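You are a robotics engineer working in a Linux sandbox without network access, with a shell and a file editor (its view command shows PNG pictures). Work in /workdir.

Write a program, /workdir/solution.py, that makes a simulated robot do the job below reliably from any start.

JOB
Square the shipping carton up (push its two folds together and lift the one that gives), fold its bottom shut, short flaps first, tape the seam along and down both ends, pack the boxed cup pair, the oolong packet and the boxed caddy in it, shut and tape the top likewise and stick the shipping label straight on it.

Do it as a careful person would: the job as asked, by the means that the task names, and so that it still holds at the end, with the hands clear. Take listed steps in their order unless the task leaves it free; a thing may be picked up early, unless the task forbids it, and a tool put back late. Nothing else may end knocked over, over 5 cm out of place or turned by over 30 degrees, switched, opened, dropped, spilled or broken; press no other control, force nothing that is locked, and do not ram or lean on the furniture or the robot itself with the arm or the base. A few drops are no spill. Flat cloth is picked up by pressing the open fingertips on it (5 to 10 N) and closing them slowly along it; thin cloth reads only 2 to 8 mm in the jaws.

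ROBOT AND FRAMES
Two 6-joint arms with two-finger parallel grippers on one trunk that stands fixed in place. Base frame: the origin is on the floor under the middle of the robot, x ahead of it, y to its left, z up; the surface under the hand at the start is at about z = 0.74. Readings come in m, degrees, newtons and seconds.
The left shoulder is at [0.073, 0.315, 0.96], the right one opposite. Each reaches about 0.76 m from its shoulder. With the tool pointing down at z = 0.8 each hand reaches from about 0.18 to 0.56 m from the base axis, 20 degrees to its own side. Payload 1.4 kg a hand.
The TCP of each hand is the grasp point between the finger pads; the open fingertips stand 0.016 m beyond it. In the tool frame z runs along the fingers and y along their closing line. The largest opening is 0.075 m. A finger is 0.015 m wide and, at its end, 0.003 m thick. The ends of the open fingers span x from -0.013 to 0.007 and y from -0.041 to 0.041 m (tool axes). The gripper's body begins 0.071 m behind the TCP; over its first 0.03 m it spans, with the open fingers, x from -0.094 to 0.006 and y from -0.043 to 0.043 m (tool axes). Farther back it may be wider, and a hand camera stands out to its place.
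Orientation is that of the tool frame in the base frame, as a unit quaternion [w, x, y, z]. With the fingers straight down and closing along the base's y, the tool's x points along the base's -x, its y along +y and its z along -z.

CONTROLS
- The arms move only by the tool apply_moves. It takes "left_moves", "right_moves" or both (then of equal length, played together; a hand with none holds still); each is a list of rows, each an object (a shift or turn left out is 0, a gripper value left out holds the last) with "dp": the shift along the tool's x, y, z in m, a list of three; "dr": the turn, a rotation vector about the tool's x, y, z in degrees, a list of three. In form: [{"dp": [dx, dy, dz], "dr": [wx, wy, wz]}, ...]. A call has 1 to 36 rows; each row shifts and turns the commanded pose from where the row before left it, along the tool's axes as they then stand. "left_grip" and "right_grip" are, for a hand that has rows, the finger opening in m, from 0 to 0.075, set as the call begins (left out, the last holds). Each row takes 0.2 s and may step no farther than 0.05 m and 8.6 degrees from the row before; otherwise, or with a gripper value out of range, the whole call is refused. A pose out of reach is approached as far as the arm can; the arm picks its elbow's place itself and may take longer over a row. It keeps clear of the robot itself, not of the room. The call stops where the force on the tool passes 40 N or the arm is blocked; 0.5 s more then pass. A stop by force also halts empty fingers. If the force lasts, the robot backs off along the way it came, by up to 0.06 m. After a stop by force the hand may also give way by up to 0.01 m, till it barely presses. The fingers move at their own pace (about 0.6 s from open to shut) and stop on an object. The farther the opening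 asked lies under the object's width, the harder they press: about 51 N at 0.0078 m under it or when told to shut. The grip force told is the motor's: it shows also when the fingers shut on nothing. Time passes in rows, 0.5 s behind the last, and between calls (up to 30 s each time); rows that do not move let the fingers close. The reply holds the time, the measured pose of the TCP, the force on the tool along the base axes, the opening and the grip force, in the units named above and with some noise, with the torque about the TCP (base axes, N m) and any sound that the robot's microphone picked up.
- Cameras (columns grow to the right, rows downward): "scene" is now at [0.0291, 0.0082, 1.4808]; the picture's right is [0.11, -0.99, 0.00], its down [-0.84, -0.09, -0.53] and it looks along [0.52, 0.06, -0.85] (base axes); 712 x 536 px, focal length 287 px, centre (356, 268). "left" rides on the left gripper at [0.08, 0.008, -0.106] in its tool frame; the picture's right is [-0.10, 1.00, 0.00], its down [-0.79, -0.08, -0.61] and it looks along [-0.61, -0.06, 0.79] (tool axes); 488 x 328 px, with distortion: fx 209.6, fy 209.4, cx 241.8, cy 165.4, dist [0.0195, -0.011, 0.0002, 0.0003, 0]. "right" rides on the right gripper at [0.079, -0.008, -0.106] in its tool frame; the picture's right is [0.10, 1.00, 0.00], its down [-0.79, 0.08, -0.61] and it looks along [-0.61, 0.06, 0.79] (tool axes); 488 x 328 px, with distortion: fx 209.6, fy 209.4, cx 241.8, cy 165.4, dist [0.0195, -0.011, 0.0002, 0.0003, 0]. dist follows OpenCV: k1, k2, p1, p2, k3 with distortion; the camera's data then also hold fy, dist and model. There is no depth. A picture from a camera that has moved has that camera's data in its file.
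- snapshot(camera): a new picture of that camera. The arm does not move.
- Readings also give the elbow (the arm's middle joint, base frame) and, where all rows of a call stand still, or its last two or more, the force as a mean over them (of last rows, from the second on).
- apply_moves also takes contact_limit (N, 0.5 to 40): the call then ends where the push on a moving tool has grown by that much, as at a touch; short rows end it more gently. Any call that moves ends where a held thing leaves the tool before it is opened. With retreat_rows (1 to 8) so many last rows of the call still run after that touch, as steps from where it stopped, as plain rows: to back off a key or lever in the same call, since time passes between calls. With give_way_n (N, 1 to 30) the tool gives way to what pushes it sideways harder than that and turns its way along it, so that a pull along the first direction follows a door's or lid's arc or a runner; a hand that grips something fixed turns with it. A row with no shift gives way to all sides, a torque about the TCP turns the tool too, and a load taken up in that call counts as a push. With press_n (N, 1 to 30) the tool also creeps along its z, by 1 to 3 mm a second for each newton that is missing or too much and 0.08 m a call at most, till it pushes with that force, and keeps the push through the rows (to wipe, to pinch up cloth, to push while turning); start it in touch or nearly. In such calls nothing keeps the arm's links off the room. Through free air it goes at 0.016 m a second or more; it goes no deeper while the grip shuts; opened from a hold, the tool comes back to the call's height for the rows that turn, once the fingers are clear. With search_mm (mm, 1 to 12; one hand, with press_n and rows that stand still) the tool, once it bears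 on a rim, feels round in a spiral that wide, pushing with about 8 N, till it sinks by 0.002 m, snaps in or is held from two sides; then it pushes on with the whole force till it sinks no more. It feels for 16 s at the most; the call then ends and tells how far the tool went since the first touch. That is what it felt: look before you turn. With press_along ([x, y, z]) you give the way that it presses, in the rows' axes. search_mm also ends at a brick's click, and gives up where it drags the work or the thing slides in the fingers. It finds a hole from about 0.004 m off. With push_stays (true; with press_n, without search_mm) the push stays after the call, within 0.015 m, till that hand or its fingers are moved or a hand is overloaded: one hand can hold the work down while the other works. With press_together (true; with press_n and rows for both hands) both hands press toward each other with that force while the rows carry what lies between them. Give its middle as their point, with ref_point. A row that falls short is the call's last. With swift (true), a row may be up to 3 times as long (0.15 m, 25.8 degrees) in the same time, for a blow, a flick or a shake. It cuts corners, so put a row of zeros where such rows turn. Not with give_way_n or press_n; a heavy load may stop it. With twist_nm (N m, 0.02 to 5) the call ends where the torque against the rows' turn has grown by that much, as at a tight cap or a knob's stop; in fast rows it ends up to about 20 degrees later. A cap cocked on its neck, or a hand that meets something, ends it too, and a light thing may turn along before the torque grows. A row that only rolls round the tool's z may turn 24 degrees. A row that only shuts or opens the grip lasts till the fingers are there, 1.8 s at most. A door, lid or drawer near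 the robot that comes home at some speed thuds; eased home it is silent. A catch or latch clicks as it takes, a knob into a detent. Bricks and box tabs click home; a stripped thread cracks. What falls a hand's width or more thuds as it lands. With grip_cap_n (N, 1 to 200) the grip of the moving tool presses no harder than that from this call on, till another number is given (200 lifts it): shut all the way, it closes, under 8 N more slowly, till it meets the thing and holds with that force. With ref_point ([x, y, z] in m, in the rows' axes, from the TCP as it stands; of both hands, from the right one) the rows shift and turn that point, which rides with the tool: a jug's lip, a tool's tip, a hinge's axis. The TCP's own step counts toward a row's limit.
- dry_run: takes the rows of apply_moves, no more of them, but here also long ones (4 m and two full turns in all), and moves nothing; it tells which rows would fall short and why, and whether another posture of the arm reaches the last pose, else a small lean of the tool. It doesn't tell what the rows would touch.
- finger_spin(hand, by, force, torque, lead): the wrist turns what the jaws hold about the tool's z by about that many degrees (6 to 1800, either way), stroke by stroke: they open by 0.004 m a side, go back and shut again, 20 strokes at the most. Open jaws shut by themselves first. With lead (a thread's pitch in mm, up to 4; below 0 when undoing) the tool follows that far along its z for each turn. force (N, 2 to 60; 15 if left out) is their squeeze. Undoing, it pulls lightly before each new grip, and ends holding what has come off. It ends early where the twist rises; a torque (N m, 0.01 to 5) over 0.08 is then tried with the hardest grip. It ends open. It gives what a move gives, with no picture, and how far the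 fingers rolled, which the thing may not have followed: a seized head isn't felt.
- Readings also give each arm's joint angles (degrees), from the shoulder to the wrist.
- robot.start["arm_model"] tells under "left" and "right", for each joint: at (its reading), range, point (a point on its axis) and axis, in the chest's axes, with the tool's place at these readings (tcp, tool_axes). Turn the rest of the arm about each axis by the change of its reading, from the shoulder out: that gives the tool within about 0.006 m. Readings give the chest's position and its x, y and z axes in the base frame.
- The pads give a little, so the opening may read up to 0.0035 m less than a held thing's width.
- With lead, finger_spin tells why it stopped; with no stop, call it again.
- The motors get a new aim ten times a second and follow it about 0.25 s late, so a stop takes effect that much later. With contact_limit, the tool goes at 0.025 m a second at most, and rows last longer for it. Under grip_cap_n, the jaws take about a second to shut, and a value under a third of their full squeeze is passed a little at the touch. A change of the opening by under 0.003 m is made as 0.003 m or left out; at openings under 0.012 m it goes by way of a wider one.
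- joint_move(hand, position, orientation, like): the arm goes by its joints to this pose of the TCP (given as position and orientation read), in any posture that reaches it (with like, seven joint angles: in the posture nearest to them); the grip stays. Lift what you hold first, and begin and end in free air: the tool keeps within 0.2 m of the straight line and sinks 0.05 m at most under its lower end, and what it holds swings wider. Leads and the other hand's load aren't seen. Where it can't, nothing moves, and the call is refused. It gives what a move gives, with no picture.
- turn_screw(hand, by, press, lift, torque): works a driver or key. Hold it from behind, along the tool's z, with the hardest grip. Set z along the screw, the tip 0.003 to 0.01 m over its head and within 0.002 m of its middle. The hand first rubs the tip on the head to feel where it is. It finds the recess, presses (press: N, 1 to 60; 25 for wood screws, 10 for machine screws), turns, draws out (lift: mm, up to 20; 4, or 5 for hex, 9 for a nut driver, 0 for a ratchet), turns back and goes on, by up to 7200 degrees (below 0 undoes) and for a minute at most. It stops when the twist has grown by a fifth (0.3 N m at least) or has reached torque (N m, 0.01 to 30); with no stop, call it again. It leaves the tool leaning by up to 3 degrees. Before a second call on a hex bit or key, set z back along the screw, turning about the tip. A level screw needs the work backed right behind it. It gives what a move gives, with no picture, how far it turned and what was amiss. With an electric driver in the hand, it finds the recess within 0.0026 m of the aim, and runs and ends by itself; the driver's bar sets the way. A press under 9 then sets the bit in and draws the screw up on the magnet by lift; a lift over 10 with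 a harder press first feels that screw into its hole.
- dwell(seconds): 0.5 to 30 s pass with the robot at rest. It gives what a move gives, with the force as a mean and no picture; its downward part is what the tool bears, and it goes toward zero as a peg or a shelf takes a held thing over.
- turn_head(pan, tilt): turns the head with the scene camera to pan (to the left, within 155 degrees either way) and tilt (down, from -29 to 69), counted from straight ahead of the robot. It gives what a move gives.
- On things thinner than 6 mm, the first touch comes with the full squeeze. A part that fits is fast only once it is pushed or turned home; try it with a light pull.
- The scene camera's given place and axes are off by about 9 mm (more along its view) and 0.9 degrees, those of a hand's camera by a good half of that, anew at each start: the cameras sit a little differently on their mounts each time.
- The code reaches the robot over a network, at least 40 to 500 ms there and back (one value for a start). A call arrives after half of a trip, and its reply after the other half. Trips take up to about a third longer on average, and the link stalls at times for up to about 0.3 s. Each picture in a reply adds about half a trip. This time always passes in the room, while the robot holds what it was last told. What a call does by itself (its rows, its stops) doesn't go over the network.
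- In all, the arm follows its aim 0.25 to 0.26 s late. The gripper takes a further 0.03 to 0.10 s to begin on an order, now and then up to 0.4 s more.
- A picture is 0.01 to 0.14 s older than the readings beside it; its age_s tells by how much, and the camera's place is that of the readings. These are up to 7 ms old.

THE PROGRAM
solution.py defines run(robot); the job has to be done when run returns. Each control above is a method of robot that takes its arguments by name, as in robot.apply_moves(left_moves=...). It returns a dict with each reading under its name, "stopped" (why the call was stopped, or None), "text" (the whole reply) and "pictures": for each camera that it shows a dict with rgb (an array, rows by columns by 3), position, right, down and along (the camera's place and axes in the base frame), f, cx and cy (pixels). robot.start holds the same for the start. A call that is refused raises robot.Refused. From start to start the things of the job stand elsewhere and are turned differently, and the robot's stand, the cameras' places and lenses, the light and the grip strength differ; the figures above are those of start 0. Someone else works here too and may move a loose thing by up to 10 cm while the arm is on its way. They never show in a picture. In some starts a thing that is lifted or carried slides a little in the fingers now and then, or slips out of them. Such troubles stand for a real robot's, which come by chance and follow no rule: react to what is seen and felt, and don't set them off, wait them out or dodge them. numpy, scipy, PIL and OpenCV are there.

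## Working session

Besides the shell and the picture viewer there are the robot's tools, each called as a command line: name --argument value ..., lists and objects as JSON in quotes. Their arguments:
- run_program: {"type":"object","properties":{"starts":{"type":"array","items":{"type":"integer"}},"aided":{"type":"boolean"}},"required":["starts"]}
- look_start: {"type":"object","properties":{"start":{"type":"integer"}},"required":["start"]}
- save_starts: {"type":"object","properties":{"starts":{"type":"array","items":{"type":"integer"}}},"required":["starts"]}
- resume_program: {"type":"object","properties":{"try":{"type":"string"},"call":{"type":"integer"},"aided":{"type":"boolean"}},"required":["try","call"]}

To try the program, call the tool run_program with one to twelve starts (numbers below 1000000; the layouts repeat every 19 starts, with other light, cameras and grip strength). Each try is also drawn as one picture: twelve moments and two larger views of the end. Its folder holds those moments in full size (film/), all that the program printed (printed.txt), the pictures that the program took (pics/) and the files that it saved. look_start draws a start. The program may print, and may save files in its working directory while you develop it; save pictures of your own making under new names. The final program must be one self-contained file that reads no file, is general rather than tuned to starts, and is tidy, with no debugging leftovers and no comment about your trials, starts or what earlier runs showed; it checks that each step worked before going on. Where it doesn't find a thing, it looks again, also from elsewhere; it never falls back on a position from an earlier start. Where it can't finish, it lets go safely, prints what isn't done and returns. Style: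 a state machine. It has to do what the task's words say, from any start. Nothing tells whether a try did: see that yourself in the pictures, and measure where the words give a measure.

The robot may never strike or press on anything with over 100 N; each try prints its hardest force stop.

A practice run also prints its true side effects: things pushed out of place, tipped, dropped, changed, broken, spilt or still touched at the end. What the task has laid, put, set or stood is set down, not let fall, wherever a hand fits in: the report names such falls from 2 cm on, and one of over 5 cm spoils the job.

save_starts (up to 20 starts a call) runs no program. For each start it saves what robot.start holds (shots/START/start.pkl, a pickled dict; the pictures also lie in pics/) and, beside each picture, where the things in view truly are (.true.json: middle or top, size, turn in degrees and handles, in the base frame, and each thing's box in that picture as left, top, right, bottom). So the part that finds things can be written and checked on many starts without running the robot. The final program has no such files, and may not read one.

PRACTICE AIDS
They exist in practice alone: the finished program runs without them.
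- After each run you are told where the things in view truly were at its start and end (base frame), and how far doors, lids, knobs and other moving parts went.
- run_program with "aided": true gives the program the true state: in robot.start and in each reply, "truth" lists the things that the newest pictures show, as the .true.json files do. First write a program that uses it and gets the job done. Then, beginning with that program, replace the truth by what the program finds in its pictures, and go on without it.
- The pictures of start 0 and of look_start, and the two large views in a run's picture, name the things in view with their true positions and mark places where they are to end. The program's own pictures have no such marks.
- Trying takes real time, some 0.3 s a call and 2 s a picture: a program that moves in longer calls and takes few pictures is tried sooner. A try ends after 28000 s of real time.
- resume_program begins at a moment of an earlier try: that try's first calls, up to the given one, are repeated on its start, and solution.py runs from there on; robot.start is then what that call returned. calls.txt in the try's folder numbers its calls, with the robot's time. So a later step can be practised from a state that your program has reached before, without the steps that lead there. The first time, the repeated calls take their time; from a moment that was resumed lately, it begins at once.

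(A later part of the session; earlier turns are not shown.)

View /workdir/tmp/a.png

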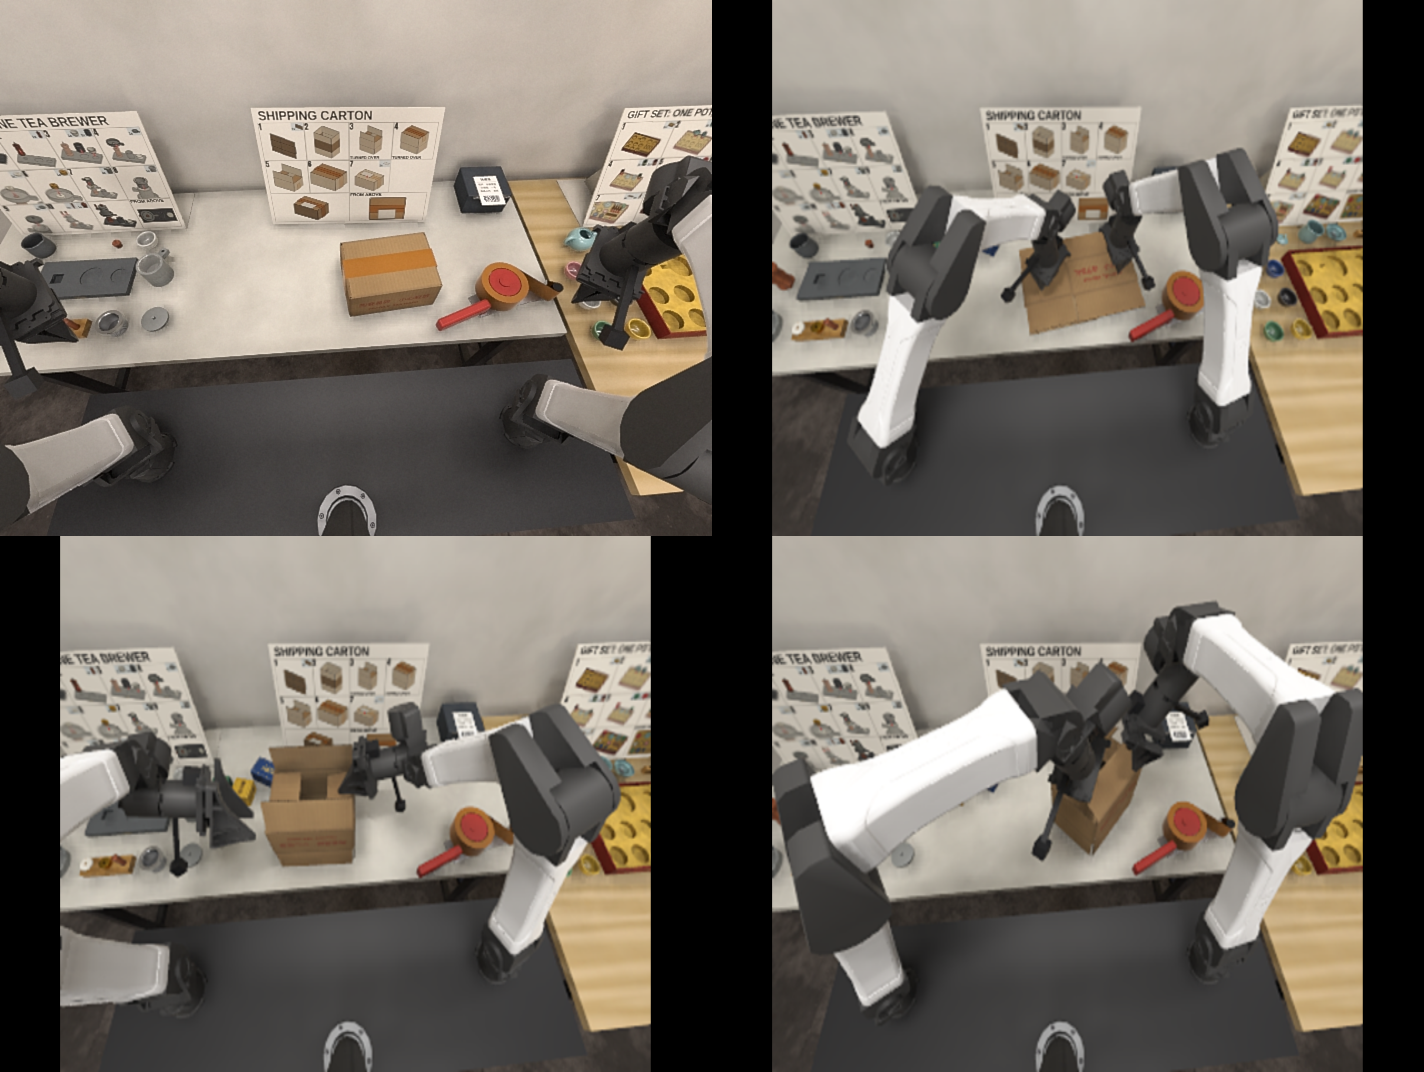

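```bash
cd /workdir && ls && wc -l src/* && cat src/p1* src/p2*
```

```text
__pycache__
build.sh
cal1.py
cal2.py
cal3.py
cal4.py
cap.py
ck.py
ctx.sh
dev.sh
e.py
e1.py
e10.py
e11.py
e12.py
e13.py
e14.py
e15.py
e16.py
e17.py
e18.py
e19.py
e2.py
e20.py
e21.py
e22.py
e23.py
e24.py
e25.py
e26.py
e27.py
e28.py
e29.py
e3.py
e30.py
e31.py
e32.py
e33.py
e34.py
e35.py
e36.py
e37.py
e38.py
e4.py
e5.py
e6.py
e7.py
e8.py
e9.py
ed.py
fit.py
fit2.py
grid.py
hc.py
kin.py
last.sh
lay.py
lg.sh
lib0.py
lib1.py
lib2.py
load.py
m.sh
maps.txt
mk.sh
mock.py
mock2.py
mock3.py
mont.py
pics
po.sh
rect.py
replay.py
runs
sf2.py
sf3.py
sf4.py
sf5.py
sf6.py
sf7.py
sfm.py
shots
show.sh
solution.py
src
start0
t.py
tmp
why.py
   239 src/p1_geometry.py
   253 src/p2_arms.py
   273 src/p3_calib.py
   364 src/p4_things.py
   104 src/p5_bench.py
   138 src/p6_poses.py
   167 src/p7_plan.py
   349 src/p8_worker.py
   502 src/p9_job.py
   128 src/x_dev.py
  2517 total
"""Set up, pack, tape and label a shipping carton with two arms.

The program first calibrates arms and cameras against each other and maps the table.  A state
machine (class Job) then works through the steps; each state looks, acts, checks its result and
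names the next state.  Lengths are in m, angles in degrees, forces in N.  A pose is a pair
(position, rotation matrix) in the base frame.
"""
import collections
import contextlib
import copy
import itertools
import math
import re

import cv2
import numpy as np
from scipy import ndimage
from scipy.linalg import block_diag
from scipy.sparse.csgraph import connected_components
from scipy.spatial.transform import Rotation

# ---------------------------------------------------------------- geometry

HANDS = ('left', 'right')
SIDE = {'left': 1, 'right': -1}
OTHER = {'left': 'right', 'right': 'left'}
TABLE = .74
EYE = np.eye(3)


class Setback(Exception):
    """A step did not work; the state machine looks again and decides how to go on."""
    weight = 1


class Mishap(Setback):
    """A thing was moved or has slipped, which says little about the step."""
    weight = .3


def vec(*x):
    return np.array(x, float)


def unit(v):
    return np.asarray(v, float) / np.linalg.norm(v)


def sin(a):
    return math.sin(math.radians(a))


def cos(a):
    return math.cos(math.radians(a))


def acos(x):
    return math.degrees(math.acos(min(1, max(-1, x))))


def wrap(a, period=360):
    return (a + period / 2) % period - period / 2


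def Rx(a):
    return vec([1, 0, 0], [0, cos(a), -sin(a)], [0, sin(a), cos(a)])


def Ry(a):
    return vec([cos(a), 0, sin(a)], [0, 1, 0], [-sin(a), 0, cos(a)])


def Rz(a):
    return vec([cos(a), -sin(a), 0], [sin(a), cos(a), 0], [0, 0, 1])


def rotvec(R):
    return Rotation.from_matrix(R).as_rotvec(degrees=True)


def rotmat(v):
    return cv2.Rodrigues(np.radians(v))[0]


def heading(v):
    return math.degrees(math.atan2(v[1], v[0]))


def frame(x, y, yaw, z=0.):
    return vec(x, y, z), Rz(yaw)


def on(F, pose):
    """A pose given in the frame F, in the base frame."""
    return F[0] + F[1] @ pose[0], F[1] @ pose[1]


def inverse(F):
    return -F[1].T @ F[0], F[1].T


def shifted(pose, d):
    return pose[0] + d, pose[1]


def raised(pose, dz):
    return shifted(pose, vec(0, 0, dz))


def blend(a, b, n):
    """n even steps from pose a to pose b."""
    turn = rotvec(a[1].T @ b[1])
    return [(a[0] + (b[0] - a[0]) * k / n, a[1] @ rotmat(turn * k / n)) for k in range(1, n + 1)]


def steps(a, b, step, turn):
    angle = acos((np.trace(a[1].T @ b[1]) - 1) / 2)
    return max(1, math.ceil(max(np.linalg.norm(b[0] - a[0]) / step, angle / turn)))


# ---------------------------------------------------------------- arm model

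DOWN = np.diag([-1., 1, -1])
TIP = vec(-.003, 0, .016)
WRIST_TO_TCP = vec(.044, 0, .1663)
UPPER_ARM, FOREARM, WRIST_LINK = .264, vec(-.06, 0, .245), .074
LIMITS = vec([-148, 173], [-88, 118], [2, 175], [-88, 88], [2, 178], [-118, 118])
STIFFNESS = vec(80, 80, 80, 10, 10, 10)        # N m per radian


def pointing(azimuth, tilt):
    """Fingers tilted from straight down toward an azimuth, with the camera on the lower side."""
    return Rz(azimuth) @ Ry(-tilt) @ DOWN


def tips(p, R, point=TIP):
    """The TCP's pose that puts a point of the tool (the fingertips) at p."""
    return np.asarray(p, float) - R @ point, R


# Balls (x, y, z, radius) that cover the links.
FINGER = vec(*[(x, y, z, r) for xs, y, z, r in (((.002, -.008), .001, .012, .004),
                                                ((0, -.016, -.032), .004, -.008, .006),
                                                ((-.002, -.027, -.052), .008, -.032, .01),
                                                ((-.004, -.04, -.075), .014, -.058, .014)) for x in xs])
PALM = vec(*[(x, y, -.082, .019) for x in (-.074, -.04, -.006) for y in (-.028, .028)], (-.044, 0, -.118, .034))
CAMERA_POST = vec((.02, .01, -.118, .012), (.05, .011, -.117, .011), (.088, .012, -.118, .02))
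UPPER = vec(*[(0, 0, z, r) for z, r in ((.09, .046), (.15, .048), (.21, .066), (.264, .064))])
FORE = vec(*[(-.06, 0, z, r) for z, r in ((.03, .042), (.1, .034), (.17, .032), (.245, .04))])
WRIST = vec((0, 0, .03, .034), (0, 0, .074, .036), (-.056, 0, .07, .034))


class Chain:
    """The links and joints of one arm."""

    def __init__(self, hand):
        self.side, self.base, self.limits = SIDE[hand], frame(.06, .3 * SIDE[hand], 0, .96), LIMITS

    def links(self, q):
        """Frames of the upper arm, forearm, wrist link and tool."""
        s = self.side
        R1 = self.base[1] @ Rz(-s * q[0])
        p1, R2 = self.base[0] + .02 * R1[:, 0], R1 @ Ry(q[1])
        p2, R3 = p1 + UPPER_ARM * R2[:, 2], R2 @ Ry(q[2])
        p3, R4 = p2 + R3 @ FOREARM, R3 @ Ry(q[3])
        R = R4 @ Rx(-s * q[4]) @ Ry(q[5]) @ Rx(90 * s)
        return (p1, R2), (p2, R3), (p3, R4), (p3 + WRIST_LINK * R4[:, 2] + R @ WRIST_TO_TCP, R)

    def fk(self, q):
        return self.links(q)[3]

    def ik(self, pose):
        """Joint angles for a pose, and the margin to the nearest limit (degrees, or mm of reach)."""
        s, (p, R) = self.side, on(inverse(self.base), pose)
        w = p - R @ WRIST_TO_TCP
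        azimuth = heading(w)
        M = Rz(-azimuth) @ R @ Rx(-90 * s)
        pitch = (heading((-s * M[2, 1], -s * M[0, 1])) + 60) % 360 - 60
        r, z = math.hypot(w[0], w[1]) - .02 - WRIST_LINK * sin(pitch), w[2] - WRIST_LINK * cos(pitch)
        a, b, d = UPPER_ARM, math.hypot(*FOREARM), math.hypot(r, z)
        bend = acos((d * d - a * a - b * b) / (2 * a * b))
        q2 = heading((z, r)) - heading((a + b * cos(bend), b * sin(bend)))
        q3 = bend + heading((FOREARM[2], -FOREARM[0]))
        q = vec(-s * azimuth, q2, q3, pitch - q2 - q3, acos(M[1, 1]), heading((s * M[1, 2], -s * M[1, 0])))
        return q, min((q - self.limits[:, 0]).min(), (self.limits[:, 1] - q).min(), (a + b - d) * 1000)

    def torques(self, q, force, point):
        """Joint torques of a force at a point of the tool."""
        upper, fore, wrist, tool = self.links(q)
        s, centre = self.side, wrist[0] + WRIST_LINK * wrist[1][:, 2]
        axes = vec(-s * self.base[1][:, 2], upper[1][:, 1], fore[1][:, 1], wrist[1][:, 1], -s * wrist[1][:, 0],
                   -s * tool[1][:, 2])
        places = vec(self.base[0], upper[0], fore[0], wrist[0], centre, centre)
        return (np.cross(tool[0] + tool[1] @ point - places, force) * axes).sum(1)

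    def ball_groups(self, q, width):
        """Balls that cover the arm and its hand, in convex groups."""
        upper, fore, wrist, tool = self.links(q)
        finger = FINGER + (0, width / 2, 0, 0)
        return [placed(F, b) for F, b in ((upper, UPPER), (fore, FORE), (wrist, WRIST), (tool, PALM), (tool, finger),
                                          (tool, finger * (1, -1, 1, 1)), (tool, CAMERA_POST * (1, self.side, 1, 1)))]


def placed(F, spheres):
    out = spheres.copy()
    out[:, :3] = F[0] + spheres[:, :3] @ F[1].T
    return out


def box(F, low, high):
    """An obstacle: the box between two corners given in the frame F."""
    low, high = vec(*low), vec(*high)
    return F[0] + F[1] @ (low + high) / 2, F[1], (high - low) / 2


def corners(obstacle):
    centre, axes, half = obstacle
    return centre + vec(*itertools.product((-1, 1), repeat=3)) * half @ axes.T


class Room:
    """Obstacles: boxes, and perhaps a function that gives the distance of points from further ones."""

    def __init__(self, boxes, field=None):
        self.boxes, self.field = boxes, field
        self.centres, self.axes, self.halves = (np.array(x) for x in zip(*boxes))

    def __add__(self, boxes):
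        return Room(self.boxes + boxes, self.field)

    def gap(self, spheres):
        """The least distance of balls from the obstacles."""
        d = np.abs((spheres[None, :, :3] - self.centres[:, None]) @ self.axes) - self.halves[:, None]
        d = (np.sqrt((np.maximum(d, 0) ** 2).sum(2)) + np.minimum(d.max(2), 0)).min(0)
        return ((np.minimum(d, self.field(spheres[:, :3])) if self.field else d) - spheres[:, 3]).min()


def ball_gap(a, b):
    return (np.linalg.norm(a[:, None, :3] - b[None, :, :3], axis=2) - a[:, None, 3] - b[None, :, 3]).min()

# ---------------------------------------------------------------- arm control

BASE = frame(0, 0, 0)
PLATE = box(BASE, (-.2, -.56, .8), (.178, .56, .862))
BODY = Room([PLATE, box(BASE, (-.06, -.028, .8), (.002, .028, 1.6))])
SAG = vec(0, 1.3, .2, 3, 7, 0)                 # degrees that a link droops for each metre of lever
TABLE_TOP = box(BASE, (-1, -1, 0), (1, 1, TABLE))
REST = vec(-35, -20, 120, 70, 90, 0)


class Arm(Chain):
    """What is known about one arm: where it is meant to be, and how it errs."""

    def __init__(self, name):
        super().__init__(name)
        self.name, self.nominal = name, Chain(name)
        self.offset = np.zeros(6)              # true minus read joint angles
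        self.backlash = vec(.18, .03, .03, .02, .07, .03)
        self.friction = vec(.35, 1.3, .95, .9, .85, .85)   # degrees that a joint trails its command
        self.lead = np.zeros(6)                # the way that each joint last turned, -1 to 1
        self.trim = np.zeros(6)
        self.push = np.zeros(3)
        self.point = TIP                       # where on the tool the push acts
        self.load = None                       # balls that cover what the hand holds
        self.weight = 0.                       # the part of its weight that the arm bears
        self.read = self.width = self.opening = self.aim = self.command = None

    def error(self, q):
        return self.offset - self.backlash * self.lead + SAG * self.torques(q, (0, 0, -1), (-.04, 0, -.13))

    @property
    def q(self):
        return self.read + self.error(self.read)

    @property
    def pose(self):
        return self.fk(self.q)

    def balls(self, q=None):
        q = self.q if q is None else q
        held = [] if self.load is None else [placed(self.fk(q), self.load)]
        return np.vstack(self.ball_groups(q, max(self.width, self.opening)) + held)

    def nearest(self, pose_of, units, need=6, span=8):
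        """The pose nearest to pose_of(0, 0) that the arm reaches well, clear of the robot's body."""
        best = None
        for i, j in sorted(itertools.product(range(-span, span + 1), repeat=2), key=lambda k: math.hypot(*k)):
            pose = pose_of(i * units[0], j * units[1])
            q, margin = self.ik(pose)
            if margin > 0 and pose[0][0] < .35:
                margin = min(margin, 600 * BODY.gap(np.vstack(self.ball_groups(q, 0)[1:])))
            if margin >= need:
                return pose
            if best is None or margin > best[0]:
                best = margin, pose
        return best[1]

    def rebase(self):
        """Go on from where the arm has come to rest."""
        self.aim, self.command, self.push = self.pose, self.nominal.fk(self.read), np.zeros(3)

    def command_for(self, q, before, push):
        """The pose to command so that the arm truly stands at q and pushes as asked."""
        self.lead += (np.sign(q - before) - self.lead) * np.minimum(1, abs(q - before) / .12)
        torques = self.torques(q, push, self.point)
        if self.load is not None:
            torques += self.torques(q, (0, 0, self.weight), self.load[:, :3].mean(0))
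        q = q - self.error(q) + self.lead * self.friction + self.trim + np.degrees(torques / STIFFNESS)
        return self.nominal.fk(np.clip(q, LIMITS[:, 0] + .5, LIMITS[:, 1] - .5))


class Arms:
    """Moves both arms to true poses, with feed-forward for friction, backlash and pushes."""

    def __init__(self, robot):
        self.robot = robot
        self.arm = {h: Arm(h) for h in HANDS}
        self.heard, self.stopped, self.slipped = [], None, False
        self.note(robot.start)
        for arm in self.arm.values():
            arm.opening = arm.width
            arm.rebase()

    def __getitem__(self, hand):
        return self.arm[hand]

    def note(self, reply):
        for h, arm in self.arm.items():
            arm.read, arm.width = np.delete(reply[h + '_joint angles'], 2), reply[h + '_width']
        for sounds in re.findall(r'heard: (.*)', reply['text']):
            self.heard += re.findall(r'\w+', sounds)
        return reply

    def wait(self, seconds):
        self.note(self.robot.dwell(seconds=seconds))

    def play(self, paths, grip=None, push=None, hold=1, **options):
        """Run equally long lists of poses; pushes are ramped over them.  False if cut short."""
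        count, push = len(next(iter(paths.values()))), push or {}
        rows = {h: [self[h].command] for h in paths}
        before = {h: self[h].ik(self[h].aim)[0] for h in paths}
        for k in [*range(count)] + [count - 1] * hold:
            goal = {}
            for h, path in paths.items():
                arm, (q, margin) = self[h], self[h].ik(path[k])
                if margin < -4:
                    raise Setback(f'a pose is out of the {h} arm\'s reach')
                force = arm.push + (push.get(h, arm.push) - arm.push) * (k + 1) / count
                goal[h], before[h] = arm.command_for(q, before[h], force), q
            n = max(steps(rows[h][-1], goal[h], .049, 8.5) for h in paths)
            for h in paths:
                rows[h] += blend(rows[h][-1], goal[h], n)
        for h, path in paths.items():
            self[h].aim, self[h].push = path[-1], vec(*push.get(h, self[h].push))
            self[h].opening = (grip or {}).get(h, self[h].opening)
        if not options:
            rows = {h: rows.get(h, [self[h].command] * max(map(len, rows.values()))) for h in HANDS}
        for h, width in (grip or {}).items():
            options[h + '_grip'] = float(width)
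        return self.send({h: r[1:] for h, r in rows.items()}, options)

    def send(self, rows, options):
        self.stopped = None
        while left := len(next(iter(rows.values()))):
            size, call = math.ceil(left / math.ceil(left / 36)), dict(options)
            for h, path in rows.items():
                call[h + '_moves'] = [{'dp': (a[1].T @ (b[0] - a[0])).tolist(), 'dr': rotvec(a[1].T @ b[1]).tolist()}
                                      for a, b in zip([self[h].command] + path, path[:size])]
                self[h].command = path[size - 1]
            reply = self.note(self.robot.apply_moves(**call))
            if 'held thing' in (reply['stopped'] or ''):
                self.slipped = True
                k = min(size, int(re.search(r'in row (\d+)', reply['text']).group(1))) - 1
                here = {h: self[h].nominal.fk(self[h].read) for h in rows}
                n = max(steps(here[h], rows[h][k], .02, 5) for h in rows)
                for h in rows:
                    self[h].command, rows[h] = here[h], blend(here[h], rows[h][k], n) + rows[h][k + 1:]
            elif reply['stopped'] or 'out of reach' in reply['text']:
                self.stopped = reply['stopped'] or 'out of reach'
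                for h in rows:
                    self[h].rebase()
                return False
            else:
                rows = {h: path[size:] for h, path in rows.items()}
        return True

    def go(self, *waypoints, step=.012, turn=6, rows=1, **how):
        """Straight moves through waypoints, each a dict of poses by hand."""
        paths = {h: [self[h].aim] for h in waypoints[0]}
        for way in waypoints:
            n = max(rows, *(steps(paths[h][-1], way[h], step, turn) for h in paths))
            for h, path in paths.items():
                path += blend(path[-1], way[h], n)
        return self.play({h: path[1:] for h, path in paths.items()}, **how)

    def move(self, hand, *poses, grip=None, push=None, **how):
        """The same for one hand; without poses it stays where it is."""
        return self.go(*[{hand: pose} for pose in poses or [self[hand].aim]], grip=None if grip is None else {hand: grip},
                       push=None if push is None else {hand: push}, **how)

    def stay(self, rows=3, grip=None, push=None, **how):
        """Change the grip or the push on the spot."""
        return self.go({h: self[h].aim for h in {**(grip or {}), **(push or {})}}, rows=rows, grip=grip, push=push, **how)

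    def settle(self, *hands):
        """Take out what the joints still lack of their aim."""
        for h in hands:
            arm = self[h]
            error = arm.ik(arm.aim)[0] - arm.q
            error *= abs(error) > (.15, .35, .2, .3, .3, .3)
            arm.trim = np.clip(arm.trim + np.where(error * arm.lead > 0, 1, .5) * error, -1.5, 1.5)
            arm.lead = np.where(error != 0, np.sign(error), arm.lead)
        self.go({h: self[h].aim for h in hands})

    def route(self, hand, goal, room, other, clearance=.018):
        """Joint angles along a free way to the goal (two trees grown toward each other), or None."""
        arm, rng, room = self[hand], np.random.default_rng(0), room + [TABLE_TOP]

        def space(spheres):
            own = 1 if arm.load is None else ball_gap(spheres[-len(arm.load):], spheres[:8])
            return min(room.gap(spheres), BODY.gap(spheres[5:]), ball_gap(spheres, other) - .01, own)

        start = arm.ik(arm.aim)[0]
        ends = [(arm.balls(q), space(arm.balls(q))) for q in (start, goal)]
        if ends[1][1] < -.02:
            return None

        def free(q):
            spheres = arm.balls(q)
            return space(spheres) >= min(clearance, *(g - .003 + .15 * abs(spheres - s).max() for s, g in ends))

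        def line(a, b):
            return np.linspace(a, b, 2 + int(abs((b - a) * (2, 2, 1.5, 1, 1, .7)).max() / 3))[1:]

        def grow(tree, target):
            way = min(tree, key=lambda w: np.linalg.norm(w[-1] - target))
            points = line(way[-1], target)
            reached = list(itertools.takewhile(free, points))
            if reached:
                tree.append(way + [reached[-1]])
            return len(reached) == len(points)

        trees, low = [[[start]], [[goal]]], np.maximum(arm.limits[:, 0] + 1, (-45, -45, 0, -90, 0, -180))
        targets = [goal] + [arm.ik(shifted(arm.fk(q), d))[0] for d in vec((0, 0, .04), (0, 0, .09), (0, 0, .16), (0, .06 * SIDE[hand], .05))
                            for q in (goal, start)]
        for k in range(500):
            target = targets[k] if k < len(targets) else rng.normal((start + goal + REST) / 3, (25, 20, 20, 35, 30, 40))
            grow(trees[k % 2], np.clip(target, low, arm.limits[:, 1] - 1))
            if grow(trees[1 - k % 2], trees[k % 2][-1][-1]):
                stops = trees[0][-1] + trees[1][-1][-2::-1]
                way = [start] + [q for a, b in zip(stops, stops[1:]) for q in line(a, b)]
                for _ in range(40 * (k > 0)):
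                    i, j = sorted(rng.integers(len(way), size=2))
                    short = list(line(way[i], way[j]))
                    if len(short) < j - i - 1 and all(map(free, short[::-3] + short)):
                        way[i + 1:j + 1] = short
                return way
        return None

    def travel(self, goals, room, grip=None, again=True):
        """Bring hands to poses through free air, together where that is safe."""
        for h, width in (grip or {}).items():
            self[h].opening = width
        q = {h: self[h].ik(pose)[0] for h, pose in goals.items()}
        for order in itertools.permutations(goals):
            ways, at = {}, {h: self[h].q for h in HANDS}
            for h in order:
                ways[h] = self.route(h, q[h], room, self[OTHER[h]].balls(at[OTHER[h]]))
                at[h] = q[h]
            if None not in ways.values():
                break
        else:
            raise Setback('there is no free way for the arm')
        legs = [{h: way} for h, way in ways.items()]
        if len(legs) == 2:
            n = max(map(len, ways.values()))
            both = {h: way + way[-1:] * (n - len(way)) for h, way in ways.items()}
            gaps = [ball_gap(self['left'].balls(a), self['right'].balls(b)) for a, b in zip(both['left'], both['right'])]
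            if min(gaps) >= min(.03, gaps[0], gaps[-1]):
                legs = [both]
        for leg in legs:
            for h in leg:
                self[h].trim = np.zeros(6)
            pace = 1 if any(self[h].weight > 2 for h in leg) else 2
            paths = {h: [self[h].fk(x) for x in way[pace:-1:pace] + way[-1:]] for h, way in leg.items()}
            if not self.play(paths, {h: w for h, w in (grip or {}).items() if h in leg}, {h: np.zeros(3) for h in leg}):
                if again and 'the arm was blocked;' in self.stopped:
                    return self.travel(goals, room, grip, False)
                raise Setback('the arm was stopped on its way: ' + self.stopped)

    def park(self, room, hands=HANDS):
        self.travel({h: self[h].fk(REST) for h in hands}, room)
```

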